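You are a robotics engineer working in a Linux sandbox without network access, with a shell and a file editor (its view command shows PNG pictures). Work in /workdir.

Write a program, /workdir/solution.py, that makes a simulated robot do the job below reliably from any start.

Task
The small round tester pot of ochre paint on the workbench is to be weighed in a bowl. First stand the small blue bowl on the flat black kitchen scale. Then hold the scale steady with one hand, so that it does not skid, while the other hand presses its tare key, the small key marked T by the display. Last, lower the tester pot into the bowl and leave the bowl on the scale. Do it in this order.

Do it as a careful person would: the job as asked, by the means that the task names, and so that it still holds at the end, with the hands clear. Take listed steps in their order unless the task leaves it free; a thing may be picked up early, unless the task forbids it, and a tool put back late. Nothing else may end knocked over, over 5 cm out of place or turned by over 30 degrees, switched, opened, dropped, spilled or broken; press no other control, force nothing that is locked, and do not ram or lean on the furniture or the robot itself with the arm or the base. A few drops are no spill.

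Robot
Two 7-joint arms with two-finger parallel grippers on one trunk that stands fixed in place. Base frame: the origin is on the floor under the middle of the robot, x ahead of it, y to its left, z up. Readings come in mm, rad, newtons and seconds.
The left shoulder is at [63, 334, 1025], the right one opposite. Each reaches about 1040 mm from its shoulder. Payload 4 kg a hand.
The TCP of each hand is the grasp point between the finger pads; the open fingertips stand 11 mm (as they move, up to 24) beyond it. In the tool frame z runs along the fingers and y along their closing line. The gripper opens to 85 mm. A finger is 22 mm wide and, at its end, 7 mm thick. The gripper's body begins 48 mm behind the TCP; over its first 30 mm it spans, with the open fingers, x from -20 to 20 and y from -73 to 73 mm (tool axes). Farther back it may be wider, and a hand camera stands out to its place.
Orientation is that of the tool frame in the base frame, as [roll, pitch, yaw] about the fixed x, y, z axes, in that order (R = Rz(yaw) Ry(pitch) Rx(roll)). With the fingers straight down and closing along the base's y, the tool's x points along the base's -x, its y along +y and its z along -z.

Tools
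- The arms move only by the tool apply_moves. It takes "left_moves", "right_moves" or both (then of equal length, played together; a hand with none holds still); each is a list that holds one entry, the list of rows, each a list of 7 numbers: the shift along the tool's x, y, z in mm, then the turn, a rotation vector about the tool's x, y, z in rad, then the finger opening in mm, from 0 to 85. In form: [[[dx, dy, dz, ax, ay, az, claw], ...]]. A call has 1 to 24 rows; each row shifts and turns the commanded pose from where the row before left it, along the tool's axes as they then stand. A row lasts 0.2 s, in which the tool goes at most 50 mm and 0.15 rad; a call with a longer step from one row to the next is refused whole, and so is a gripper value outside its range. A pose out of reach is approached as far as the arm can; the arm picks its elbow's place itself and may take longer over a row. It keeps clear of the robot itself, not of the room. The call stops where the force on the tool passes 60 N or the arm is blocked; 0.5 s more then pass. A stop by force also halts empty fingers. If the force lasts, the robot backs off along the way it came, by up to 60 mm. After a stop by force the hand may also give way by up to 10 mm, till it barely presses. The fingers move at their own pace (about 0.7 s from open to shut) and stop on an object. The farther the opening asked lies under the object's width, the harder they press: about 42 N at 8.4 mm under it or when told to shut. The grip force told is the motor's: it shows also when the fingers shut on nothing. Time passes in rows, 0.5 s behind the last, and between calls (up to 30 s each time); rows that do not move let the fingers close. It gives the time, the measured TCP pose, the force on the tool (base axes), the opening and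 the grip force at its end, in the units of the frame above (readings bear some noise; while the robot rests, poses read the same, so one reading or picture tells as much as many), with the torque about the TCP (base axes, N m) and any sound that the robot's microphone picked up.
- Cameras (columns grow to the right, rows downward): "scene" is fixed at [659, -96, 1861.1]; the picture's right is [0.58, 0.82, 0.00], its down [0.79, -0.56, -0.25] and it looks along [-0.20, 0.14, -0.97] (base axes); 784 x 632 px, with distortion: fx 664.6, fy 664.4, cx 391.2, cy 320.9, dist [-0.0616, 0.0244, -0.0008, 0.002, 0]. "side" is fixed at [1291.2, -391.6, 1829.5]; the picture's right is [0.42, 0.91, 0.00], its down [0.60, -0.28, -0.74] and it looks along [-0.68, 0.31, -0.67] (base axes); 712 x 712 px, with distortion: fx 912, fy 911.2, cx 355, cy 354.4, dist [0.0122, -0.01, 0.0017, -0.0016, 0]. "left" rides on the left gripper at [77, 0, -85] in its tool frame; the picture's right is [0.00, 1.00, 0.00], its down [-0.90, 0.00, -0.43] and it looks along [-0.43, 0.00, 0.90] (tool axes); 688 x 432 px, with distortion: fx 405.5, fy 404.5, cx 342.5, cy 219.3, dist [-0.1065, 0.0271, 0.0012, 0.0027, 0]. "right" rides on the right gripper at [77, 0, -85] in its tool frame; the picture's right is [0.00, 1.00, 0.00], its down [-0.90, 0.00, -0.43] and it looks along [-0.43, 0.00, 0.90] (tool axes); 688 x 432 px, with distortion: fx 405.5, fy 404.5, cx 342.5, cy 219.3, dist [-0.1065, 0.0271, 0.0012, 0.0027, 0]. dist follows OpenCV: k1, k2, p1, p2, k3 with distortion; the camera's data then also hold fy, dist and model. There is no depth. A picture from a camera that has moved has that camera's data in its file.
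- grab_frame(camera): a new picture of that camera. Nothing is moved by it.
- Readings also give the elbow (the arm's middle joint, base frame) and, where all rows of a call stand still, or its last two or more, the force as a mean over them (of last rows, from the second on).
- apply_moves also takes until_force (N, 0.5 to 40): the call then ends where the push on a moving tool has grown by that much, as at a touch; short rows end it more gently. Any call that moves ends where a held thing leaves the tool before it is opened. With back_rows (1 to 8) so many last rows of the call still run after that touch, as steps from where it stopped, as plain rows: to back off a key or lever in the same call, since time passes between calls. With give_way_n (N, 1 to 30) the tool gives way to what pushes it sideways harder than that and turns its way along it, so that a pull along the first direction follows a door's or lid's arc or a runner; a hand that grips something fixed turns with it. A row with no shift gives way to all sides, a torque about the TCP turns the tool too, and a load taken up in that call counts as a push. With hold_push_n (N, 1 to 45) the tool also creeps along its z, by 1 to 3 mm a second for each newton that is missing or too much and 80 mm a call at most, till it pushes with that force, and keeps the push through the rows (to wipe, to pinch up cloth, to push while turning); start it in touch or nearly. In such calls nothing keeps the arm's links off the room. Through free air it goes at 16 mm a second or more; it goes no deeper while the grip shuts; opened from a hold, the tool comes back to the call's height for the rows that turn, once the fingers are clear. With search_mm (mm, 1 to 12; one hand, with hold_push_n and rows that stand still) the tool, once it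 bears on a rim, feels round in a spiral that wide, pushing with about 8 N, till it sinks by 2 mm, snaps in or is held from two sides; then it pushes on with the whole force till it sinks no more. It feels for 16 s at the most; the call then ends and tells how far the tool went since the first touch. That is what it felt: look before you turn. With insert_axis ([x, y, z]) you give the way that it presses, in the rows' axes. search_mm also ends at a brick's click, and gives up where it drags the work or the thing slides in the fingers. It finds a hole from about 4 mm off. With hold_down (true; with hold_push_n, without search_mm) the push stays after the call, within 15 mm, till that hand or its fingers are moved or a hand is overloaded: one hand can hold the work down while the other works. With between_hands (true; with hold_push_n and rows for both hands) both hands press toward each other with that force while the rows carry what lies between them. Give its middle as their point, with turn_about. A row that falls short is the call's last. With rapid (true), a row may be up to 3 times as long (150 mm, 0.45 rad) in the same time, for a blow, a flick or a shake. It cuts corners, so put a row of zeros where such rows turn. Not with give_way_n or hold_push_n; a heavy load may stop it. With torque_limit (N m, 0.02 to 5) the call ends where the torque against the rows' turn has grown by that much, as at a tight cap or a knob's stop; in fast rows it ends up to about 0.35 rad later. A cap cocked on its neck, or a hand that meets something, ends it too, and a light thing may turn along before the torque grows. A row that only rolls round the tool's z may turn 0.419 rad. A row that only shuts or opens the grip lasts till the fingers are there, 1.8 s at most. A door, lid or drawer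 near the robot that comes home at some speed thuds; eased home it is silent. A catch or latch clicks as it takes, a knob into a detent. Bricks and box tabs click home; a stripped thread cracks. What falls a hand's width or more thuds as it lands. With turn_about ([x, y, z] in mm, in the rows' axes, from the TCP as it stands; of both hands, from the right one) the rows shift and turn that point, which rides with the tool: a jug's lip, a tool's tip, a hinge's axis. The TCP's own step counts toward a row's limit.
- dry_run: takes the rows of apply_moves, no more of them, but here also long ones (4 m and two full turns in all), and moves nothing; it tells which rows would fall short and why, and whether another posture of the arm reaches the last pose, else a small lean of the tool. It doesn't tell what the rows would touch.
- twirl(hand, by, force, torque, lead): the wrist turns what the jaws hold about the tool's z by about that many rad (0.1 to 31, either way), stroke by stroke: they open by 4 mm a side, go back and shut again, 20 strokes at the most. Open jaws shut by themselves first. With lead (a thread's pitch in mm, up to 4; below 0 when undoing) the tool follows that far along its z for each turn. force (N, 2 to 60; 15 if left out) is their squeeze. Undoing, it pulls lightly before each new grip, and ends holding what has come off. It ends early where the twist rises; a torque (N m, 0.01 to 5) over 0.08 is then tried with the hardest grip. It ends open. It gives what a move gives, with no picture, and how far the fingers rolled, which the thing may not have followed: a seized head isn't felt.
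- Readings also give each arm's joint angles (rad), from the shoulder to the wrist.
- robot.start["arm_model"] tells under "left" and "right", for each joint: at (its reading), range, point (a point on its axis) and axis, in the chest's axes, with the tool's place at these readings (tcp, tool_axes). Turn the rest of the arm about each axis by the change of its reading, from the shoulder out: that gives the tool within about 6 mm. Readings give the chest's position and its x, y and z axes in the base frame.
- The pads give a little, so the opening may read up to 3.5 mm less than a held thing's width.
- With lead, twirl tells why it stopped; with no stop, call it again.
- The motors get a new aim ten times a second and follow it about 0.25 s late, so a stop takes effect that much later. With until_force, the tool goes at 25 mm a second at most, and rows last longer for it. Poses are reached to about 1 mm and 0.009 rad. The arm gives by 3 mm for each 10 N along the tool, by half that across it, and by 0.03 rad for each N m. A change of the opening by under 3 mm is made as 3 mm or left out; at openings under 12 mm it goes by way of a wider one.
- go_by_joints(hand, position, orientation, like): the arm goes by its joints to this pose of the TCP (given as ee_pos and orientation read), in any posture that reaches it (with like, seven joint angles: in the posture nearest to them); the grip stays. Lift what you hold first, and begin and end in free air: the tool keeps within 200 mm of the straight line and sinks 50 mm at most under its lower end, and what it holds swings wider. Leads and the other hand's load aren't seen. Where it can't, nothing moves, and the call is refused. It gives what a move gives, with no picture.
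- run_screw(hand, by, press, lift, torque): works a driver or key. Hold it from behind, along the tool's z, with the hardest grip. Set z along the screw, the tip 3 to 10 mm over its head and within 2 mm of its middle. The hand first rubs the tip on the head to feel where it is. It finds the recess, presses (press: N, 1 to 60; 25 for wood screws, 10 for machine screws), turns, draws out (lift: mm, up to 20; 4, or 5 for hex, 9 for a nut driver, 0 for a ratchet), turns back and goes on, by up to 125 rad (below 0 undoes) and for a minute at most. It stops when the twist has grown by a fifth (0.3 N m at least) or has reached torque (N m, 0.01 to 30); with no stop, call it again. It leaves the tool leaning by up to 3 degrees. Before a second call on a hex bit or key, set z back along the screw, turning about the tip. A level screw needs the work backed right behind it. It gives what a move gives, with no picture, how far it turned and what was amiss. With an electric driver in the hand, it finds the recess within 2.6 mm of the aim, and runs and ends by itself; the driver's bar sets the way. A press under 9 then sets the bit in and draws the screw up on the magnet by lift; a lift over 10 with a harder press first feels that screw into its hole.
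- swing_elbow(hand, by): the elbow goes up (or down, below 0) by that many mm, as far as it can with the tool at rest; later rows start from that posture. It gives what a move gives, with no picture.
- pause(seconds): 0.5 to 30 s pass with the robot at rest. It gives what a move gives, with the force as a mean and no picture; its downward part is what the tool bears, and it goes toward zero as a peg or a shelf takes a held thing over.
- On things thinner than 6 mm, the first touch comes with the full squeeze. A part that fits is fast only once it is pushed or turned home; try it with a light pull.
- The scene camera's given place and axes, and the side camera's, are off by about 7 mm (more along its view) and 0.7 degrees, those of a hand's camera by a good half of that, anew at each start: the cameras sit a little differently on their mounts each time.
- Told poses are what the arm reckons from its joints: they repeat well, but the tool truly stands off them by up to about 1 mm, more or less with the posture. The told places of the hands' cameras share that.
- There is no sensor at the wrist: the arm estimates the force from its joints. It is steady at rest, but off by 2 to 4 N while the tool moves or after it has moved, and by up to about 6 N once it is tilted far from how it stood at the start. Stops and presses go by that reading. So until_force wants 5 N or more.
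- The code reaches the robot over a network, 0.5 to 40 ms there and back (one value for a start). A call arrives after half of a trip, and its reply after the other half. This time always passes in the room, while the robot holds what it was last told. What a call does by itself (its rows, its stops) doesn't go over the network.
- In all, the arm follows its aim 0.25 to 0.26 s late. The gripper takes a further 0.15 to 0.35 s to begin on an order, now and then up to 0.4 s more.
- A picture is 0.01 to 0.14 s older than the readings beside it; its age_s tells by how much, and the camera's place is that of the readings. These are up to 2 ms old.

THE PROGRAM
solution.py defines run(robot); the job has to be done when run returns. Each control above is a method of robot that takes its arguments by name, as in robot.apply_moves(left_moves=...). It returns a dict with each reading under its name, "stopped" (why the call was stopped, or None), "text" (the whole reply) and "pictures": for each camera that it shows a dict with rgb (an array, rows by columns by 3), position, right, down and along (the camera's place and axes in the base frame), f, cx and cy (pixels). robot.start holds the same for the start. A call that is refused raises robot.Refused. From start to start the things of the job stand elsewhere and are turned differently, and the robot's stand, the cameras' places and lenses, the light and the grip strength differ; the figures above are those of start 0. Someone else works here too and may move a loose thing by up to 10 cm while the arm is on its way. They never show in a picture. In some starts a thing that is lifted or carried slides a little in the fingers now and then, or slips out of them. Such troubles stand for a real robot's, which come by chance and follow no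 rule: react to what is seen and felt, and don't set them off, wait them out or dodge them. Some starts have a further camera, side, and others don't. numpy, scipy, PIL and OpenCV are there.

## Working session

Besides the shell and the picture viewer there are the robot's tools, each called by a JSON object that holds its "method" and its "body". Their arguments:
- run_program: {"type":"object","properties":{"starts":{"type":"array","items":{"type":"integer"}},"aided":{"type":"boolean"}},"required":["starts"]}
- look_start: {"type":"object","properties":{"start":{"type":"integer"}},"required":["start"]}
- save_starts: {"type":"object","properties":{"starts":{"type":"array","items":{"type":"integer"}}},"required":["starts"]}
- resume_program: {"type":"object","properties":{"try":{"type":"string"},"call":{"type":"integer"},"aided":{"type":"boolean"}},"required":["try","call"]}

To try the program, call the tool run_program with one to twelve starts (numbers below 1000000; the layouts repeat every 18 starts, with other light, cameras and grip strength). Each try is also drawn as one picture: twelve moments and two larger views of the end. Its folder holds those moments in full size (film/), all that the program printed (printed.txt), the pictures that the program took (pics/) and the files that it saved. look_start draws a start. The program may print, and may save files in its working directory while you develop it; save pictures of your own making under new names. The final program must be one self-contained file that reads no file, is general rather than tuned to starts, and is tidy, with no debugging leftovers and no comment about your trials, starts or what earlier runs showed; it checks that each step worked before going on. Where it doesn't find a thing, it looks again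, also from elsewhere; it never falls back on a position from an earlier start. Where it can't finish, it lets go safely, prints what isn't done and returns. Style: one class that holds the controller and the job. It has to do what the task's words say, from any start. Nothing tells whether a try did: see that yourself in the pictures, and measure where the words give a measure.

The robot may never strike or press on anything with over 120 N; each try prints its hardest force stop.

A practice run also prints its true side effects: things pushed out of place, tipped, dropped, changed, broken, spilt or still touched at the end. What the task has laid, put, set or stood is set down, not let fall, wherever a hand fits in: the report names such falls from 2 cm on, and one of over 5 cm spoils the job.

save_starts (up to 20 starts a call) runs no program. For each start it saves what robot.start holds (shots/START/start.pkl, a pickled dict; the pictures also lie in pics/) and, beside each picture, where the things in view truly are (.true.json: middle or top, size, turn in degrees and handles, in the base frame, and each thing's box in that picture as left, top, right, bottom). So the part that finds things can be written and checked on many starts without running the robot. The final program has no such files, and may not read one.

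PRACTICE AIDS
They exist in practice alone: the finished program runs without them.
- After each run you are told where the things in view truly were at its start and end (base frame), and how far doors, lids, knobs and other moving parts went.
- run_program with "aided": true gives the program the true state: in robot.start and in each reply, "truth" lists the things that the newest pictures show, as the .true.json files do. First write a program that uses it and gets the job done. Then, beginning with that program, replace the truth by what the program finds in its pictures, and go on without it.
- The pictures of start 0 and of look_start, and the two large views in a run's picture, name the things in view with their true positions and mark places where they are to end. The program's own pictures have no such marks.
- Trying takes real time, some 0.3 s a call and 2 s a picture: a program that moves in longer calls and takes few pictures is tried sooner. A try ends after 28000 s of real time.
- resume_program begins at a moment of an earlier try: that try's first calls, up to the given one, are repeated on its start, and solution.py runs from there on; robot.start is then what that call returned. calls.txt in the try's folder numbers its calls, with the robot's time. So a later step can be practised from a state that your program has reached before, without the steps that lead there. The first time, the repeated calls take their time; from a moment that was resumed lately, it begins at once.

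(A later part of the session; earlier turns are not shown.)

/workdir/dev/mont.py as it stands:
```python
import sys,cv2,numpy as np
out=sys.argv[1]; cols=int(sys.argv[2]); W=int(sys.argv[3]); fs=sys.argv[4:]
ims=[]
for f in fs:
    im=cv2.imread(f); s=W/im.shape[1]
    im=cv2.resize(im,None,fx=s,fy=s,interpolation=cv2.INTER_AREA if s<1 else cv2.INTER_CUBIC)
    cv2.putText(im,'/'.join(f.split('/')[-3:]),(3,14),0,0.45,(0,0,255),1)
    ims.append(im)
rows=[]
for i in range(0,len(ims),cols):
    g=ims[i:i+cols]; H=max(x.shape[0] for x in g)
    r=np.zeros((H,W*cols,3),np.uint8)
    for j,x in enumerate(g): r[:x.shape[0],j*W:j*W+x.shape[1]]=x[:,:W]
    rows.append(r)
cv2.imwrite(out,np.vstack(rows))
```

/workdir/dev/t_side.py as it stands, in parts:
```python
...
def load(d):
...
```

{"method": "run_program", "body": {"starts": [108,109,110,111,112,113]}}

```text
start 108: the program ran to its end; ended at 125 s after 81 calls; force stops 0; side effects: none; picture: runs/016_start108/film.png
truly, at the start (base frame, mm): small bowl middle [501.0, -308.0, 902.0], turned -179.0 degrees; kitchen scale pan top [609.0, 110.0, 898.0], turned -80.0 degrees; kitchen scale middle [591.0, 107.0, 889.0], turned -80.0 degrees; kitchen scale tare button middle [516.0, 38.0, 899.0], slid to -0.0 (shut 0.0, open 2.0); tester pot middle [620.0, 280.0, 907.0], turned 90.0 degrees; tin lid middle [620.0, 280.0, 937.0], turned 90.0 degrees
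truly, at the end (base frame, mm): small bowl middle [610.0, 111.0, 920.0], turned -179.0 degrees; kitchen scale pan top [609.0, 110.0, 898.0], turned -80.0 degrees; kitchen scale middle [591.0, 107.0, 889.0], turned -80.0 degrees; kitchen scale tare button middle [516.0, 38.0, 899.0], slid to -0.0 (shut 0.0, open 2.0); tester pot middle [609.0, 111.0, 930.0], turned 95.0 degrees; tin lid middle [609.0, 111.0, 960.0], turned 95.0 degrees
truly, parts that move: kitchen scale tare button slides from 0 (shut) to 2 (open) mm: -0 at the start, -0 to 2 on the way, -0 at the end
Done.

start 109: the program ran to its end; ended at 161 s after 103 calls; force stops 0; side effects: none; picture: runs/016_start109/film.png
truly, at the start (base frame, mm): small bowl middle [476.0, -402.0, 902.0], turned -97.0 degrees; kitchen scale pan top [566.0, -63.0, 898.0], turned -103.0 degrees; kitchen scale middle [548.0, -59.0, 889.0], turned -103.0 degrees; kitchen scale tare button middle [452.0, -93.0, 899.0], slid to -0.0 (shut 0.0, open 2.0); tester pot middle [620.0, 230.0, 907.0], turned 90.0 degrees; tin lid middle [620.0, 230.0, 937.0], turned 90.0 degrees; filled board middle [820.0, -420.0, 890.0], turned 93.0 degrees
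truly, at the end (base frame, mm): small bowl middle [567.0, -63.0, 920.0], turned -96.0 degrees; kitchen scale pan top [566.0, -63.0, 898.0], turned -103.0 degrees; kitchen scale middle [548.0, -59.0, 889.0], turned -103.0 degrees; kitchen scale tare button middle [452.0, -93.0, 899.0], slid to -0.0 (shut 0.0, open 2.0); tester pot middle [567.0, -62.0, 930.0], turned 89.0 degrees
truly, parts that move: kitchen scale tare button slides from 0 (shut) to 2 (open) mm: -0 at the start, -0 to 2 on the way, -0 at the end; batten frame left screw turns from 0 (shut) to 1440 (open) degrees: -0 at the start, -0 to -0 on the way, -0 at the end; heat gun switch slides from 0 (shut) to 14 (open) mm: 0 at the start, 0 to 0 on the way, 0 at the end
Trouble: the bowl isn't where it was
Done.

start 110: the program ran to its end; ended at 124 s after 87 calls; force stops 0; side effects: none; picture: runs/016_start110/film.png
truly, at the start (base frame, mm): small bowl middle [622.0, -519.0, 902.0], turned -3.0 degrees; kitchen scale pan top [568.0, -100.0, 898.0], turned 75.0 degrees; kitchen scale middle [585.0, -105.0, 889.0], turned 75.0 degrees; kitchen scale tare button middle [682.0, -74.0, 899.0], slid to -0.0 (shut 0.0, open 2.0); tester pot middle [620.0, 180.0, 907.0], turned 90.0 degrees; tin lid middle [620.0, 180.0, 937.0], turned 90.0 degrees
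truly, at the end (base frame, mm): small bowl middle [569.0, -100.0, 920.0], turned -4.0 degrees; kitchen scale pan top [568.0, -100.0, 898.0], turned 75.0 degrees; kitchen scale middle [585.0, -105.0, 889.0], turned 75.0 degrees; kitchen scale tare button middle [682.0, -74.0, 899.0], slid to -0.0 (shut 0.0, open 2.0); tester pot middle [569.0, -100.0, 930.0], turned 85.0 degrees; tin lid middle [569.0, -100.0, 960.0], turned 85.0 degrees
truly, parts that move: kitchen scale tare button slides from 0 (shut) to 2 (open) mm: -0 at the start, -0 to 1.9 on the way, -0 at the end; heat gun switch slides from 0 (shut) to 14 (open) mm: 0 at the start, 0 to 0 on the way, 0 at the end; paint sprayer trigger slides from 0 (shut) to 8 (open) mm: -0 at the start, -0 to -0 on the way, -0 at the end
Done.

start 111: the program ran to its end; ended at 121 s after 83 calls; force stops 0; side effects: none; picture: runs/016_start111/film.png
truly, at the start (base frame, mm): small bowl middle [643.0, -396.0, 902.0], turned -12.0 degrees; kitchen scale pan top [591.0, -67.0, 898.0], turned -38.0 degrees; kitchen scale middle [580.0, -81.0, 889.0], turned -38.0 degrees; kitchen scale tare button middle [570.0, -182.0, 899.0], slid to -0.0 (shut 0.0, open 2.0); tester pot middle [670.0, 180.0, 907.0], turned 90.0 degrees; tin lid middle [670.0, 180.0, 937.0], turned 90.0 degrees
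truly, at the end (base frame, mm): small bowl middle [592.0, -68.0, 920.0], turned -10.0 degrees; kitchen scale pan top [591.0, -67.0, 898.0], turned -38.0 degrees; kitchen scale middle [580.0, -81.0, 889.0], turned -38.0 degrees; kitchen scale tare button middle [570.0, -182.0, 899.0], slid to -0.0 (shut 0.0, open 2.0); tester pot middle [593.0, -67.0, 930.0], turned 86.0 degrees
truly, parts that move: kitchen scale tare button slides from 0 (shut) to 2 (open) mm: -0 at the start, -0 to 2 on the way, -0 at the end; heat gun switch slides from 0 (shut) to 14 (open) mm: 0 at the start, 0 to 0 on the way, 0 at the end
Done.

start 112: the program ran to its end; ended at 156 s after 104 calls; force stops 0; side effects: none; picture: runs/016_start112/film.png
truly, at the start (base frame, mm): small bowl middle [615.0, -212.0, 902.0], turned 113.0 degrees; kitchen scale pan top [584.0, 27.0, 898.0], turned 89.0 degrees; kitchen scale middle [602.0, 27.0, 889.0], turned 89.0 degrees; kitchen scale tare button middle [689.0, 81.0, 899.0], slid to -0.0 (shut 0.0, open 2.0); tester pot middle [720.0, 230.0, 907.0], turned 90.0 degrees
truly, at the end (base frame, mm): small bowl middle [584.0, 27.0, 920.0], turned 114.0 degrees; kitchen scale pan top [584.0, 27.0, 898.0], turned 89.0 degrees; kitchen scale middle [602.0, 27.0, 889.0], turned 89.0 degrees; kitchen scale tare button middle [689.0, 81.0, 899.0], slid to -0.0 (shut 0.0, open 2.0); tester pot middle [583.0, 27.0, 930.0], turned 91.0 degrees
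truly, parts that move: kitchen scale tare button slides from 0 (shut) to 2 (open) mm: -0 at the start, -0 to 2 on the way, -0 at the end; heat gun switch slides from 0 (shut) to 14 (open) mm: 0 at the start, 0 to 0 on the way, 0 at the end
Trouble: the right hand was stopped: stopped in row 2 (right hand): the held thing left the tool; the commanded pose is now the measured one
Done.

start 113: the program ran to its end; ended at 124 s after 85 calls; force stops 0; side effects: none; picture: runs/016_start113/film.png
truly, at the start (base frame, mm): small bowl middle [517.0, -338.0, 902.0], turned -114.0 degrees; kitchen scale pan top [544.0, 18.0, 898.0], turned 92.0 degrees; kitchen scale middle [562.0, 18.0, 889.0], turned 92.0 degrees; kitchen scale tare button middle [646.0, 76.0, 899.0], slid to -0.0 (shut 0.0, open 2.0); tester pot middle [620.0, 280.0, 907.0], turned 90.0 degrees; tin lid middle [620.0, 280.0, 937.0], turned 90.0 degrees
truly, at the end (base frame, mm): small bowl middle [545.0, 17.0, 920.0], turned -114.0 degrees; kitchen scale pan top [544.0, 18.0, 898.0], turned 92.0 degrees; kitchen scale middle [562.0, 18.0, 889.0], turned 92.0 degrees; kitchen scale tare button middle [646.0, 76.0, 899.0], slid to -0.0 (shut 0.0, open 2.0); tester pot middle [544.0, 16.0, 930.0], turned 92.0 degrees
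truly, parts that move: kitchen scale tare button slides from 0 (shut) to 2 (open) mm: -0 at the start, -0 to 2 on the way, -0 at the end; batten frame left screw turns from 0 (shut) to 1440 (open) degrees: -0 at the start, -0 to -0 on the way, -0 at the end; heat gun switch slides from 0 (shut) to 14 (open) mm: 0 at the start, 0 to 0 on the way, 0 at the end
Done.
```

```bash
cd /workdir; md5sum solution.py; ls runs | tail -8; cat dev/around.py; cat runs/016_start112/calls.txt | cut -c1-200 | head -110
```

```text
14f388da93a7a6cc795a6e242b41c480  solution.py
015_start5
015_start9
016_start108
016_start109
016_start110
016_start111
016_start112
016_start113
import sys,glob,cv2,numpy as np
# pictures around the recoveries (go_by_joints in mid-run)
ims=[]
for d in sys.argv[1:]:
    C=[l for l in open(d+'/calls.txt') if l[:1].isdigit() or l.strip()[:1].isdigit()]
    g=[i for i,l in enumerate(C) if 'go_by_joints' in l][2:-2:2]
    pics=sorted(f for f in glob.glob(d+'/pics/*.png') if not f.split('/')[-1].startswith('000'))
    for i in g[:2]:
        n=sum('grab_frame' in l for l in C[:i])
        for f in pics[n-2:n+2]:
            im=cv2.resize(cv2.imread(f),(430,270),interpolation=cv2.INTER_AREA); cv2.putText(im,d[5:]+' '+f.split('/')[-1],(5,18),0,.5,(0,0,255),2); ims.append(im)
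cv2.imwrite('/tmp/m.png',np.vstack([np.hstack(ims[i:i+4]) for i in range(0,len(ims),4)]))
1 9.8 s go_by_joints
2 10.4 s apply_moves
3 18.3 s go_by_joints
4 19.0 s apply_moves
5 22.2 s apply_moves
6 22.3 s grab_frame
7 24.2 s apply_moves
8 24.2 s grab_frame
9 27.5 s apply_moves
10 27.5 s grab_frame
11 29.9 s apply_moves
12 29.9 s grab_frame
13 31.2 s apply_moves
14 32.3 s apply_moves
15 33.6 s apply_moves
16 35.1 s apply_moves
17 35.9 s go_by_joints
18 36.6 s apply_moves
19 41.1 s go_by_joints
20 42.6 s apply_moves
21 45.5 s apply_moves
22 45.5 s grab_frame
23 48.0 s apply_moves
24 51.3 s apply_moves
25 51.3 s grab_frame
26 54.9 s apply_moves
27 57.0 s apply_moves
28 57.0 s grab_frame
29 60.4 s apply_moves
30 60.4 s grab_frame
31 63.5 s apply_moves
32 63.5 s grab_frame
33 64.8 s apply_moves
34 65.9 s apply_moves
35 65.9 s grab_frame
36 67.0 s apply_moves
37 67.0 s grab_frame
38 68.8 s apply_moves
39 68.8 s grab_frame
40 69.5 s apply_moves
41 69.6 s grab_frame
42 71.3 s apply_moves
43 71.4 s grab_frame
44 72.5 s apply_moves
45 74.2 s apply_moves
46 74.9 s apply_moves
47 77.6 s apply_moves
48 77.6 s grab_frame
49 81.7 s apply_moves
50 85.0 s apply_moves
51 85.0 s grab_frame
52 88.3 s apply_moves
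53 92.3 s apply_moves
54 93.2 s apply_moves
55 93.2 s grab_frame
56 97.0 s apply_moves
57 99.5 s apply_moves
58 103.4 s apply_moves
59 104.1 s apply_moves
60 104.8 s apply_moves
61 104.8 s grab_frame
62 109.1 s apply_moves
63 111.6 s apply_moves
64 113.1 s apply_moves
65 115.6 s pause
66 117.1 s apply_moves
67 121.2 s apply_moves
68 121.9 s apply_moves
69 125.4 s apply_moves
70 125.4 s grab_frame
71 126.5 s apply_moves
72 126.5 s grab_frame
73 129.0 s apply_moves
74 129.0 s grab_frame
75 130.9 s apply_moves
76 130.9 s grab_frame
77 134.1 s apply_moves
78 134.1 s grab_frame
79 136.1 s apply_moves
80 137.0 s apply_moves
81 137.0 s grab_frame
82 138.2 s apply_moves
83 138.2 s grab_frame
84 139.2 s apply_moves
85 139.2 s grab_frame
86 140.9 s apply_moves
87 140.9 s grab_frame
88 141.7 s apply_moves
89 141.7 s grab_frame
90 142.6 s apply_moves
91 142.6 s grab_frame
92 144.5 s apply_moves
93 144.5 s grab_frame
94 145.6 s apply_moves
95 147.1 s apply_moves
96 147.8 s apply_moves
97 149.2 s apply_moves
98 149.2 s grab_frame
99 150.0 s apply_moves
100 150.0 s grab_frame
101 152.5 s go_by_joints
102 153.2 s apply_moves
103 155.1 s go_by_joints
104 155.8 s apply_moves
```

View /workdir/runs/016_start112/film.png

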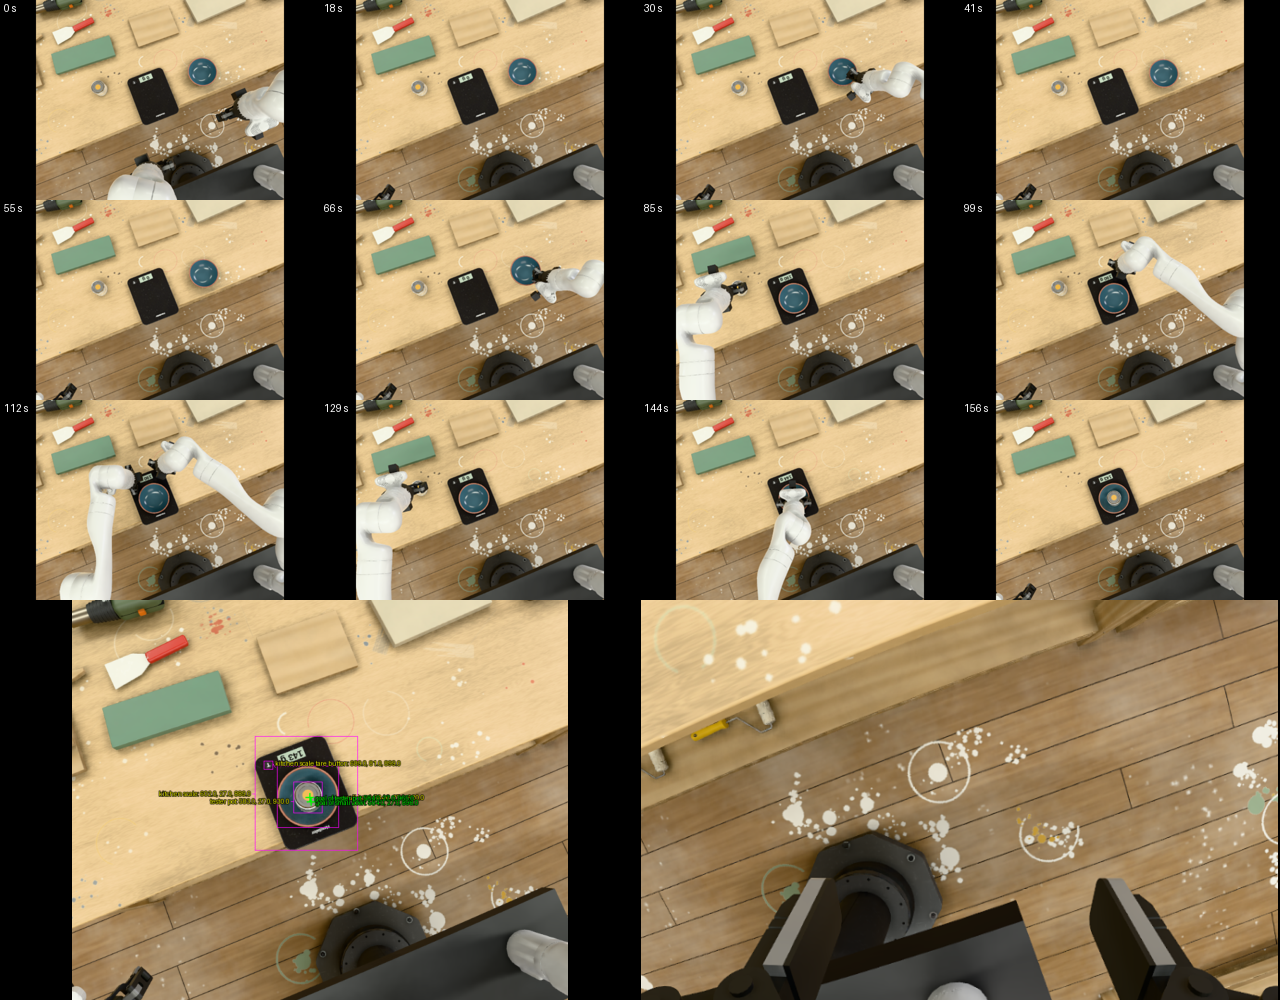

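{"method": "run_program", "body": {"starts": [114,115,116,117,118,119,120,121,122,123,124,125]}}

```text
start 114: the program ran to its end; ended at 151 s after 104 calls; force stops 0; side effects: none; picture: runs/017_start114/film.png
truly, at the start (base frame, mm): small bowl middle [489.0, -297.0, 902.0], turned 131.0 degrees; kitchen scale pan top [494.0, 14.0, 898.0], turned 2.0 degrees; kitchen scale middle [495.0, -4.0, 889.0], turned 2.0 degrees; kitchen scale tare button middle [553.0, -88.0, 899.0], slid to -0.0 (shut 0.0, open 2.0); tester pot middle [620.0, 180.0, 907.0], turned 90.0 degrees; tin lid middle [620.0, 180.0, 937.0], turned 90.0 degrees
truly, at the end (base frame, mm): small bowl middle [496.0, 14.0, 920.0], turned 135.0 degrees; kitchen scale pan top [494.0, 14.0, 898.0], turned 2.0 degrees; kitchen scale middle [495.0, -4.0, 889.0], turned 2.0 degrees; kitchen scale tare button middle [553.0, -88.0, 899.0], slid to -0.0 (shut 0.0, open 2.0); tester pot middle [495.0, 16.0, 930.0], turned 85.0 degrees
truly, parts that move: kitchen scale tare button slides from 0 (shut) to 2 (open) mm: -0 at the start, -0 to 2 on the way, -0 at the end; batten frame left screw turns from 0 (shut) to 1440 (open) degrees: -0 at the start, -0 to -0 on the way, -0 at the end; heat gun switch slides from 0 (shut) to 14 (open) mm: 0 at the start, 0 to 0 on the way, 0 at the end
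Trouble: the left hand was stopped: stopped in row 1 (left hand): the held thing left the tool; the commanded pose is now the measured one
Done.

start 115: the program ran to its end; ended at 227 s after 155 calls; force stops 0; side effects: something was spilt; picture: runs/017_start115/film.png
truly, at the start (base frame, mm): small bowl middle [598.0, -367.0, 902.0], turned -104.0 degrees; kitchen scale pan top [570.0, -40.0, 898.0], turned -144.0 degrees; kitchen scale middle [559.0, -26.0, 889.0], turned -144.0 degrees; kitchen scale tare button middle [464.0, 11.0, 899.0], slid to -0.0 (shut 0.0, open 2.0); tester pot middle [620.0, 230.0, 907.0], turned 90.0 degrees; tin lid middle [620.0, 230.0, 937.0], turned 90.0 degrees
truly, at the end (base frame, mm): small bowl middle [571.0, -46.0, 920.0], turned -102.0 degrees; kitchen scale pan top [570.0, -40.0, 898.0], turned -144.0 degrees; kitchen scale middle [559.0, -26.0, 889.0], turned -144.0 degrees; kitchen scale tare button middle [464.0, 11.0, 899.0], slid to -0.0 (shut 0.0, open 2.0); tester pot middle [571.0, -45.0, 930.0], turned 81.0 degrees
truly, parts that move: kitchen scale tare button slides from 0 (shut) to 2 (open) mm: -0 at the start, -0 to 1.9 on the way, -0 at the end; batten frame left screw turns from 0 (shut) to 1440 (open) degrees: -0 at the start, -0 to -0 on the way, -0 at the end; batten frame left screw shank slides from 0 (shut) to 12 (open) mm: 0 at the start, 0 to 0 on the way, 0 at the end
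Trouble: the bowl isn't where it was
Trouble: the bowl has shifted too far in the fingers
Trouble: the pot has shifted too far in the fingers
Trouble: the pot has shifted too far in the fingers
Done.

start 116: the program ran to its end; ended at 164 s after 104 calls; force stops 0; side effects: none; picture: runs/017_start116/film.png
truly, at the start (base frame, mm): small bowl middle [531.0, -331.0, 902.0], turned -87.0 degrees; kitchen scale pan top [559.0, 0.0, 898.0], turned -45.0 degrees; kitchen scale middle [546.0, -13.0, 889.0], turned -45.0 degrees; kitchen scale tare button middle [524.0, -113.0, 899.0], slid to -0.0 (shut 0.0, open 2.0); tester pot middle [620.0, 180.0, 907.0], turned 90.0 degrees; tin lid middle [620.0, 180.0, 937.0], turned 90.0 degrees
truly, at the end (base frame, mm): small bowl middle [560.0, 0.0, 920.0], turned -87.0 degrees; kitchen scale pan top [559.0, 0.0, 898.0], turned -45.0 degrees; kitchen scale middle [546.0, -13.0, 889.0], turned -45.0 degrees; kitchen scale tare button middle [524.0, -113.0, 899.0], slid to -0.0 (shut 0.0, open 2.0); tester pot middle [561.0, 1.0, 930.0], turned 90.0 degrees
truly, parts that move: kitchen scale tare button slides from 0 (shut) to 2 (open) mm: -0 at the start, -0 to 1.9 on the way, -0 at the end; batten frame left screw turns from 0 (shut) to 1440 (open) degrees: -0 at the start, -0 to -0 on the way, -0 at the end; batten frame left screw shank slides from 0 (shut) to 12 (open) mm: 0 at the start, 0 to 0 on the way, 0 at the end
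Trouble: the bowl has shifted too far in the fingers
Done.

start 117: the program ran to its end; ended at 150 s after 100 calls; force stops 0; side effects: none; picture: runs/017_start117/film.png
truly, at the start (base frame, mm): small bowl middle [676.0, -371.0, 902.0], turned -127.0 degrees; kitchen scale pan top [589.0, -1.0, 898.0], turned -106.0 degrees; kitchen scale middle [572.0, 4.0, 889.0], turned -106.0 degrees; kitchen scale tare button middle [474.0, -26.0, 899.0], slid to -0.0 (shut 0.0, open 2.0); tester pot middle [670.0, 230.0, 907.0], turned 90.0 degrees; tin lid middle [670.0, 230.0, 937.0], turned 90.0 degrees
truly, at the end (base frame, mm): small bowl middle [591.0, -1.0, 920.0], turned -123.0 degrees; kitchen scale pan top [589.0, -1.0, 898.0], turned -106.0 degrees; kitchen scale middle [572.0, 4.0, 889.0], turned -106.0 degrees; kitchen scale tare button middle [474.0, -26.0, 899.0], slid to -0.0 (shut 0.0, open 2.0); tester pot middle [591.0, -1.0, 930.0], turned 90.0 degrees
truly, parts that move: kitchen scale tare button slides from 0 (shut) to 2 (open) mm: -0 at the start, -0 to 2 on the way, -0 at the end; batten frame left screw turns from 0 (shut) to 1440 (open) degrees: -0 at the start, -0 to -0 on the way, -0 at the end; heat gun switch slides from 0 (shut) to 14 (open) mm: 0 at the start, 0 to 0 on the way, 0 at the end
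Trouble: the bowl isn't where it was
Done.

start 118: the program ran to its end; ended at 125 s after 83 calls; force stops 0; side effects: none; picture: runs/017_start118/film.png
truly, at the start (base frame, mm): small bowl middle [603.0, -280.0, 902.0], turned -8.0 degrees; kitchen scale pan top [604.0, 33.0, 898.0], turned 34.0 degrees; kitchen scale middle [614.0, 18.0, 889.0], turned 34.0 degrees; kitchen scale tare button middle [708.0, -23.0, 899.0], slid to -0.0 (shut 0.0, open 2.0); tester pot middle [670.0, 280.0, 907.0], turned 90.0 degrees; tin lid middle [670.0, 280.0, 937.0], turned 90.0 degrees
truly, at the end (base frame, mm): small bowl middle [604.0, 33.0, 920.0], turned -8.0 degrees; kitchen scale pan top [604.0, 33.0, 898.0], turned 34.0 degrees; kitchen scale middle [614.0, 18.0, 889.0], turned 34.0 degrees; kitchen scale tare button middle [708.0, -23.0, 899.0], slid to -0.0 (shut 0.0, open 2.0); tester pot middle [603.0, 31.0, 930.0], turned 95.0 degrees
truly, parts that move: kitchen scale tare button slides from 0 (shut) to 2 (open) mm: -0 at the start, -0 to 1.7 on the way, -0 at the end
Done.

start 119: the program ran to its end; ended at 127 s after 88 calls; force stops 0; side effects: none; picture: runs/017_start119/film.png
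truly, at the start (base frame, mm): small bowl middle [573.0, -428.0, 902.0], turned 51.0 degrees; kitchen scale pan top [631.0, -69.0, 898.0], turned 5.0 degrees; kitchen scale middle [633.0, -87.0, 889.0], turned 5.0 degrees; kitchen scale tare button middle [696.0, -167.0, 899.0], slid to -0.0 (shut 0.0, open 2.0); tester pot middle [670.0, 180.0, 907.0], turned 90.0 degrees; tin lid middle [670.0, 180.0, 937.0], turned 90.0 degrees
truly, at the end (base frame, mm): small bowl middle [631.0, -70.0, 920.0], turned 47.0 degrees; kitchen scale pan top [631.0, -69.0, 898.0], turned 5.0 degrees; kitchen scale middle [633.0, -87.0, 889.0], turned 5.0 degrees; kitchen scale tare button middle [696.0, -167.0, 899.0], slid to -0.0 (shut 0.0, open 2.0); tester pot middle [632.0, -68.0, 930.0], turned 88.0 degrees
truly, parts that move: kitchen scale tare button slides from 0 (shut) to 2 (open) mm: -0 at the start, -0 to 2 on the way, -0 at the end; batten frame left screw turns from 0 (shut) to 1440 (open) degrees: -0 at the start, -0 to -0 on the way, -0 at the end
Done.

start 120: the program ran to its end; ended at 119 s after 83 calls; force stops 0; side effects: none; picture: runs/017_start120/film.png
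truly, at the start (base frame, mm): small bowl middle [610.0, -253.0, 902.0], turned -111.0 degrees; kitchen scale pan top [551.0, 36.0, 898.0], turned -120.0 degrees; kitchen scale middle [535.0, 45.0, 889.0], turned -120.0 degrees; kitchen scale tare button middle [433.0, 41.0, 899.0], slid to -0.0 (shut 0.0, open 2.0); tester pot middle [620.0, 280.0, 907.0], turned 90.0 degrees; tin lid middle [620.0, 280.0, 937.0], turned 90.0 degrees
truly, at the end (base frame, mm): small bowl middle [552.0, 36.0, 920.0], turned -111.0 degrees; kitchen scale pan top [550.0, 36.0, 898.0], turned -120.0 degrees; kitchen scale middle [535.0, 45.0, 889.0], turned -120.0 degrees; kitchen scale tare button middle [433.0, 41.0, 899.0], slid to -0.0 (shut 0.0, open 2.0); tester pot middle [552.0, 35.0, 930.0], turned 90.0 degrees
truly, parts that move: kitchen scale tare button slides from 0 (shut) to 2 (open) mm: -0 at the start, -0 to 2 on the way, -0 at the end; batten frame left screw turns from 0 (shut) to 1440 (open) degrees: -0 at the start, -0 to -0 on the way, -0 at the end; heat gun switch slides from 0 (shut) to 14 (open) mm: 0 at the start, 0 to 0 on the way, 0 at the end
Done.

start 121: the program ran to its end; ended at 122 s after 83 calls; force stops 0; side effects: none; picture: runs/017_start121/film.png
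truly, at the start (base frame, mm): small bowl middle [548.0, -259.0, 902.0], turned -80.0 degrees; kitchen scale pan top [515.0, -4.0, 898.0], turned 179.0 degrees; kitchen scale middle [515.0, 14.0, 889.0], turned 179.0 degrees; kitchen scale tare button middle [462.0, 101.0, 899.0], slid to -0.0 (shut 0.0, open 2.0); tester pot middle [620.0, 180.0, 907.0], turned 90.0 degrees; tin lid middle [620.0, 180.0, 937.0], turned 90.0 degrees
truly, at the end (base frame, mm): small bowl middle [517.0, -4.0, 920.0], turned -79.0 degrees; kitchen scale pan top [515.0, -4.0, 898.0], turned 179.0 degrees; kitchen scale middle [515.0, 14.0, 889.0], turned 179.0 degrees; kitchen scale tare button middle [462.0, 101.0, 899.0], slid to -0.0 (shut 0.0, open 2.0); tester pot middle [516.0, -5.0, 930.0], turned 89.0 degrees
truly, parts that move: kitchen scale tare button slides from 0 (shut) to 2 (open) mm: -0 at the start, -0 to 2 on the way, -0 at the end
Done.

start 122: the program ran to its end; ended at 159 s after 110 calls; force stops 0; side effects: none; picture: runs/017_start122/film.png
truly, at the start (base frame, mm): small bowl middle [519.0, -290.0, 902.0], turned 165.0 degrees; kitchen scale pan top [515.0, -17.0, 898.0], turned 93.0 degrees; kitchen scale middle [533.0, -16.0, 889.0], turned 93.0 degrees; kitchen scale tare button middle [616.0, 43.0, 899.0], slid to -0.0 (shut 0.0, open 2.0); tester pot middle [620.0, 180.0, 907.0], turned 90.0 degrees; tin lid middle [620.0, 180.0, 937.0], turned 90.0 degrees
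truly, at the end (base frame, mm): small bowl middle [540.0, -20.0, 920.0], turned 179.0 degrees; kitchen scale pan top [515.0, -17.0, 898.0], turned 93.0 degrees; kitchen scale middle [533.0, -16.0, 889.0], turned 93.0 degrees; kitchen scale tare button middle [616.0, 43.0, 899.0], slid to -0.0 (shut 0.0, open 2.0); tester pot middle [541.0, -20.0, 930.0], turned 86.0 degrees
truly, parts that move: kitchen scale tare button slides from 0 (shut) to 2 (open) mm: -0 at the start, -0 to 2 on the way, -0 at the end
Trouble: the bowl isn't on the pan under the pot
Done.

start 123: the program ran to its end; ended at 128 s after 87 calls; force stops 0; side effects: none; picture: runs/017_start123/film.png
truly, at the start (base frame, mm): small bowl middle [565.0, -483.0, 902.0], turned -156.0 degrees; kitchen scale pan top [545.0, -39.0, 898.0], turned 120.0 degrees; kitchen scale middle [561.0, -30.0, 889.0], turned 120.0 degrees; kitchen scale tare button middle [608.0, 61.0, 899.0], slid to -0.0 (shut 0.0, open 2.0); tester pot middle [620.0, 180.0, 907.0], turned 90.0 degrees; tin lid middle [620.0, 180.0, 937.0], turned 90.0 degrees; filled board middle [820.0, -470.0, 890.0], turned 93.0 degrees
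truly, at the end (base frame, mm): small bowl middle [546.0, -39.0, 920.0], turned -158.0 degrees; kitchen scale pan top [545.0, -39.0, 898.0], turned 120.0 degrees; kitchen scale middle [561.0, -30.0, 889.0], turned 120.0 degrees; kitchen scale tare button middle [608.0, 61.0, 899.0], slid to -0.0 (shut 0.0, open 2.0); tester pot middle [545.0, -39.0, 930.0], turned 86.0 degrees
truly, parts that move: kitchen scale tare button slides from 0 (shut) to 2 (open) mm: -0 at the start, -0 to 1.8 on the way, -0 at the end; heat gun switch slides from 0 (shut) to 14 (open) mm: 0 at the start, 0 to 0 on the way, 0 at the end
Done.

start 124: the program ran to its end; ended at 122 s after 84 calls; force stops 0; side effects: none; picture: runs/017_start124/film.png
truly, at the start (base frame, mm): small bowl middle [633.0, -372.0, 902.0], turned 73.0 degrees; kitchen scale pan top [562.0, -13.0, 898.0], turned 111.0 degrees; kitchen scale middle [579.0, -7.0, 889.0], turned 111.0 degrees; kitchen scale tare button middle [639.0, 75.0, 899.0], slid to -0.0 (shut 0.0, open 2.0); tester pot middle [620.0, 230.0, 907.0], turned 90.0 degrees; tin lid middle [620.0, 230.0, 937.0], turned 90.0 degrees
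truly, at the end (base frame, mm): small bowl middle [563.0, -13.0, 920.0], turned 74.0 degrees; kitchen scale pan top [562.0, -14.0, 898.0], turned 111.0 degrees; kitchen scale middle [579.0, -7.0, 889.0], turned 111.0 degrees; kitchen scale tare button middle [639.0, 75.0, 899.0], slid to -0.0 (shut 0.0, open 2.0); tester pot middle [562.0, -13.0, 930.0], turned 89.0 degrees
truly, parts that move: kitchen scale tare button slides from 0 (shut) to 2 (open) mm: -0 at the start, -0 to 2 on the way, -0 at the end; batten frame left screw turns from 0 (shut) to 1440 (open) degrees: -0 at the start, -0 to -0 on the way, -0 at the end; heat gun switch slides from 0 (shut) to 14 (open) mm: 0 at the start, 0 to 0 on the way, 0 at the end
Done.

start 125: the program ran to its end; ended at 120 s after 81 calls; force stops 0; side effects: none; picture: runs/017_start125/film.png
truly, at the start (base frame, mm): small bowl middle [563.0, -285.0, 902.0], turned -95.0 degrees; kitchen scale pan top [546.0, -4.0, 898.0], turned -148.0 degrees; kitchen scale middle [536.0, 11.0, 889.0], turned -148.0 degrees; kitchen scale tare button middle [443.0, 54.0, 899.0], slid to -0.0 (shut 0.0, open 2.0); tester pot middle [620.0, 280.0, 907.0], turned 90.0 degrees; tin lid middle [620.0, 280.0, 937.0], turned 90.0 degrees
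truly, at the end (base frame, mm): small bowl middle [547.0, -5.0, 920.0], turned -95.0 degrees; kitchen scale pan top [546.0, -4.0, 898.0], turned -148.0 degrees; kitchen scale middle [536.0, 11.0, 889.0], turned -148.0 degrees; kitchen scale tare button middle [443.0, 54.0, 899.0], slid to -0.0 (shut 0.0, open 2.0); tester pot middle [545.0, -7.0, 930.0], turned 91.0 degrees
truly, parts that move: kitchen scale tare button slides from 0 (shut) to 2 (open) mm: -0 at the start, -0 to 1.8 on the way, -0 at the end
Done.
```

View /workdir/runs/017_start115/film.png

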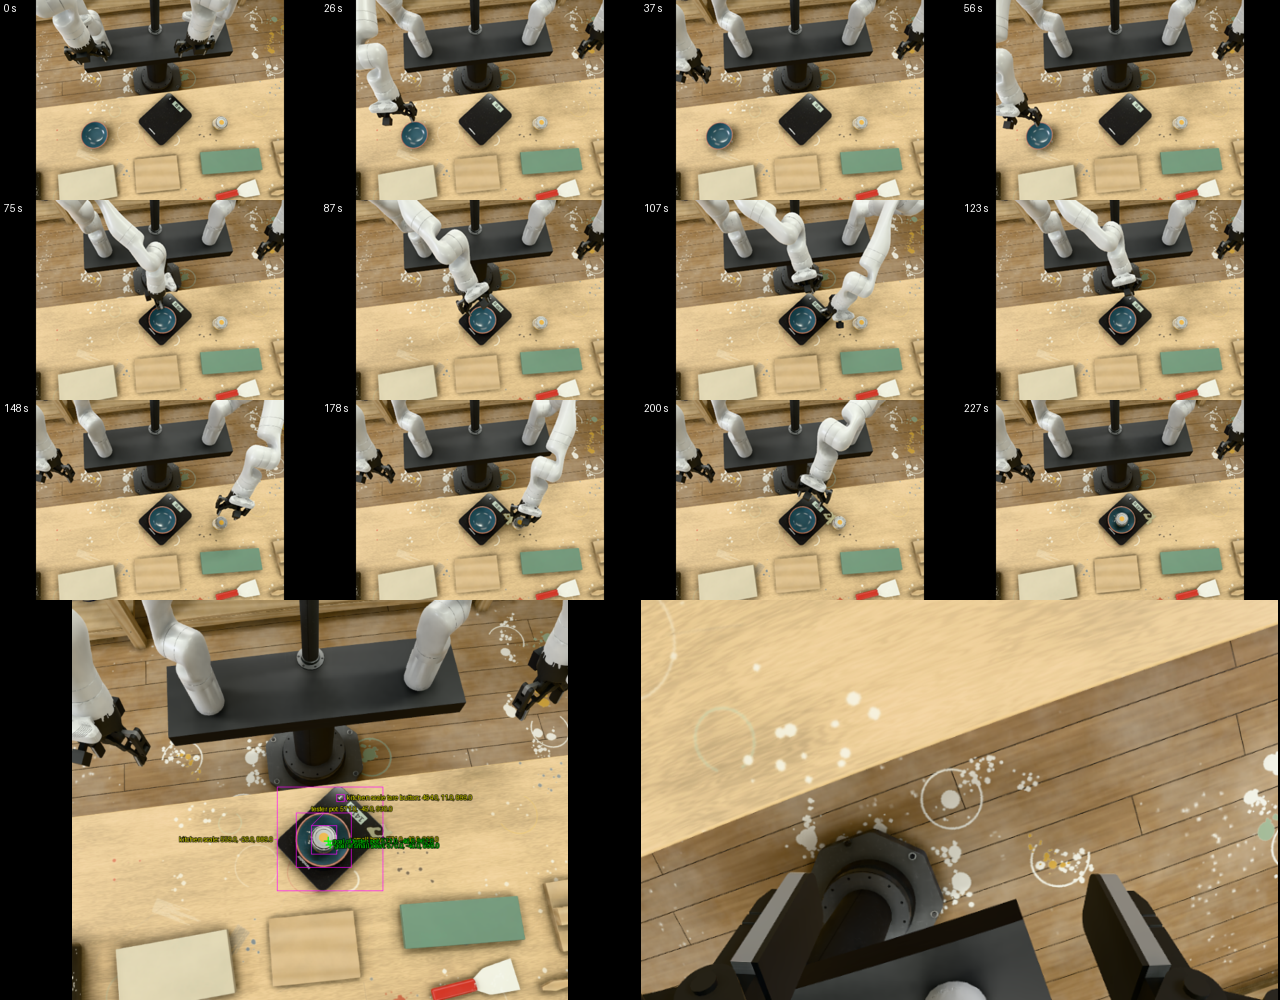

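```bash
cd /workdir; md5sum solution.py; ls runs/017_start115 runs/017_start115/film; ls runs/017_start115/pics | grep png | tr '\n' ' '; cat runs/017_start115/calls.txt | awk '{printf "%s:%s:%s  ", $1,$2,substr($4,1,4)}'; cat runs/017_start115/printed.txt
```

```text
14f388da93a7a6cc795a6e242b41c480  solution.py
runs/017_start115:
calls.txt
film
film.png
pics
printed.txt
solution.py

runs/017_start115/film:
00_0s.png
01_26s.png
02_37s.png
03_56s.png
04_75s.png
05_87s.png
06_107s.png
07_123s.png
08_148s.png
09_178s.png
10_200s.png
11_227s.png
000_left.png 000_right.png 000_scene.png 000_side.png 008_right.png 011_right.png 013_right.png 022_right.png 025_right.png 030_left.png 034_right.png 036_right.png 039_right.png 042_right.png 044_right.png 046_right.png 049_right.png 051_right.png 053_right.png 065_right.png 069_left.png 071_left.png 074_left.png 081_right.png 091_right.png 095_left.png 097_left.png 099_left.png 102_left.png 105_left.png 116_right.png 119_left.png 121_left.png 124_left.png 126_left.png 128_left.png 131_left.png 134_left.png 145_right.png 148_left.png 151_left.png 153_left.png 155_left.png 157_left.png 160_left.png 163_left.png 165_left.png 167_left.png 169_left.png 171_left.png 176_left.png 178_left.png 1:9.8:go_b  2:10.5:appl  3:18.9:go_b  4:19.6:appl  5:22.3:appl  6:22.3:grab  7:25.7:appl  8:25.7:grab  9:29.3:appl  10:29.3:grab  11:30.2:appl  12:31.0:go_b  13:31.7:appl  14:37.2:go_b  15:38.5:appl  16:40.8:appl  17:40.8:grab  18:44.6:appl  19:44.6:grab  20:47.4:appl  21:48.1:appl  22:51.0:appl  23:51.0:grab  24:54.1:appl  25:56.4:appl  26:56.4:grab  27:60.5:appl  28:60.5:grab  29:63.0:appl  30:63.0:grab  31:64.8:appl  32:65.7:appl  33:65.7:grab  34:66.4:appl  35:66.4:grab  36:67.5:appl  37:67.6:grab  38:69.3:appl  39:69.3:grab  40:71.0:appl  41:71.1:grab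  42:71.8:appl  43:71.8:grab  44:74.6:appl  45:75.9:appl  46:77.4:appl  47:78.1:go_b  48:79.6:appl  49:82.7:go_b  50:84.4:appl  51:87.3:appl  52:87.3:grab  53:90.2:appl  54:93.1:appl  55:93.1:grab  56:94.8:appl  57:94.8:grab  58:96.5:appl  59:97.4:appl  60:97.4:grab  61:101.1:appl  62:103.6:appl  63:107.3:appl  64:108.7:appl  65:108.7:grab  66:112.3:appl  67:114.8:appl  68:116.3:appl  69:118.8:paus  70:120.3:appl  71:123.2:appl  72:124.7:appl  73:124.7:grab  74:128.0:appl  75:131.3:appl  76:131.3:grab  77:134.2:appl  78:134.3:grab  79:136.4:appl  80:136.4:grab  81:139.8:appl  82:139.8:grab  83:142.3:appl  84:143.2:appl  85:143.2:grab  86:144.4:appl  87:145.5:appl  88:147.8:appl  89:149.8:go_b  90:150.9:appl  91:152.4:go_b  92:153.1:appl  93:156.6:appl  94:156.6:grab  95:160.1:appl  96:162.3:appl  97:162.3:grab  98:164.5:appl  99:164.6:grab  100:167.5:appl  101:167.5:grab  102:169.7:appl  103:169.7:grab  104:173.1:appl  105:173.1:grab  106:175.3:appl  107:176.2:appl  108:176.2:grab  109:178.0:appl  110:178.0:grab  111:179.4:appl  112:180.5:appl  113:182.0:appl  114:184.2:go_b  115:185.3:appl  116:186.9:go_b  117:187.6:appl  118:190.4:appl  119:191.1:appl  120:191.2:grab  121:194.1:appl  122:197.3:appl  123:197.3:grab  124:199.8:appl  125:199.8:grab  126:201.7:appl  127:201.7:grab  128:203.2:appl  129:203.2:grab  130:206.6:appl  131:206.6:grab  132:208.9:appl  133:210.2:appl  134:210.2:grab  135:212.1:appl  136:212.1:grab  137:213.0:appl  138:213.0:grab  139:213.8:appl  140:213.8:grab  141:214.7:appl  142:214.7:grab  143:216.6:appl  144:216.6:grab  145:217.8:appl  146:219.3:appl  147:220.0:appl  148:220.9:appl  149:220.9:grab  150:222.1:appl  151:222.1:grab  152:225.2:go_b  153:225.9:appl  154:226.7:go_b  155:227.4:appl  Trouble: the bowl isn't where it was
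Trouble: the bowl has shifted too far in the fingers
Trouble: the pot has shifted too far in the fingers
Trouble: the pot has shifted too far in the fingers
Done.
```

```bash
cd /workdir/runs/017_start115/pics; python3 ../../../dev/mont.py /tmp/m.png 3 520 097_left.png 099_left.png 102_left.png 105_left.png 116_right.png 119_left.png 121_left.png 124_left.png 126_left.png 128_left.png 131_left.png 134_left.png
```

```text
(no output)
```

View /tmp/m.png

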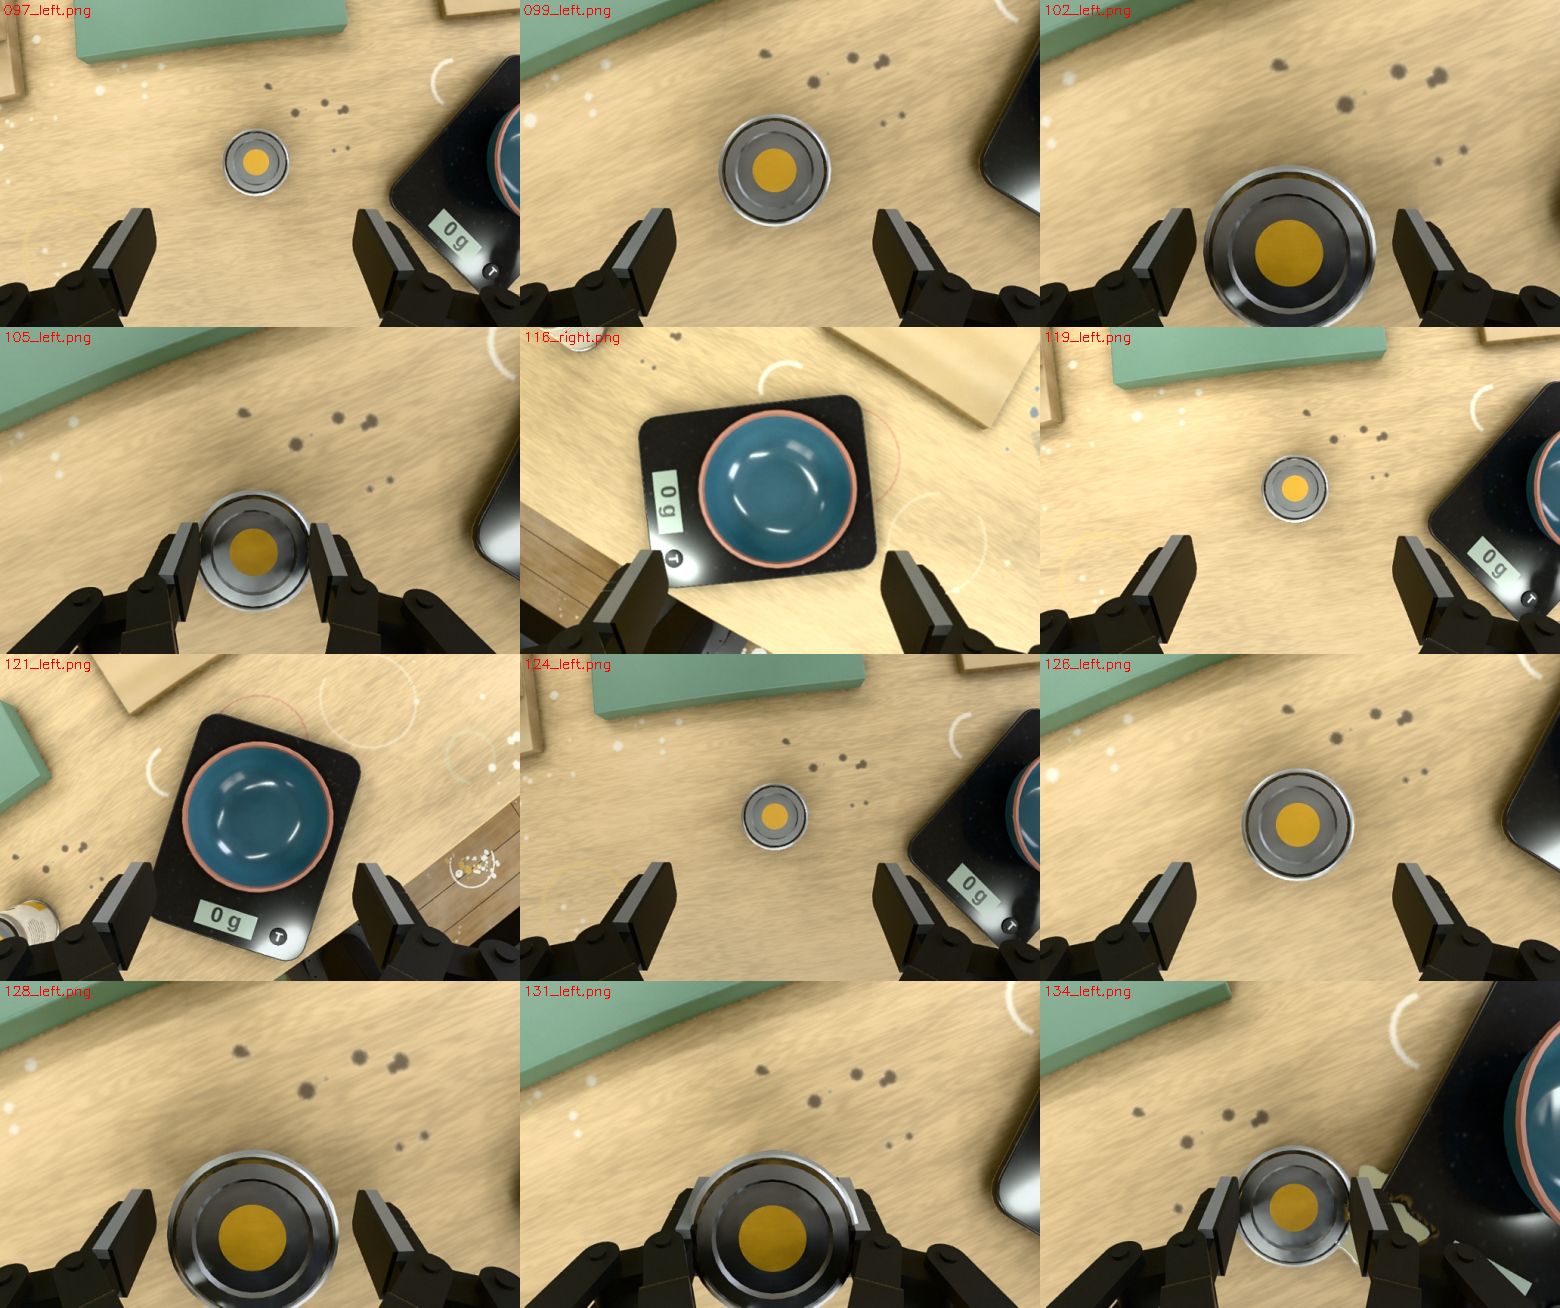

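```bash
cd /workdir/runs/017_start115/pics; python3 ../../../dev/mont.py /tmp/m.png 2 760 134_left.png 145_right.png 148_left.png 151_left.png ../film/09_178s.png ../film/11_227s.png; for f in 128 131 134; do python3 -c "
import json;d=json.load(open('${f}_left.json'));print({k:v for k,v in d.items() if k in ('position','along','age_s')})"; done
```

```text
{'position': [651.4, 215.4, 1028.3], 'along': [-0.002, 0.0041, -1.0], 'age_s': 0.026}
{'position': [650.5, 215.2, 1069.3], 'along': [-0.0034, -0.0006, -1.0], 'age_s': 0.029}
{'position': [633.6, 116.5, 1071.0], 'along': [0.0014, -0.0054, -1.0], 'age_s': 0.02}
```

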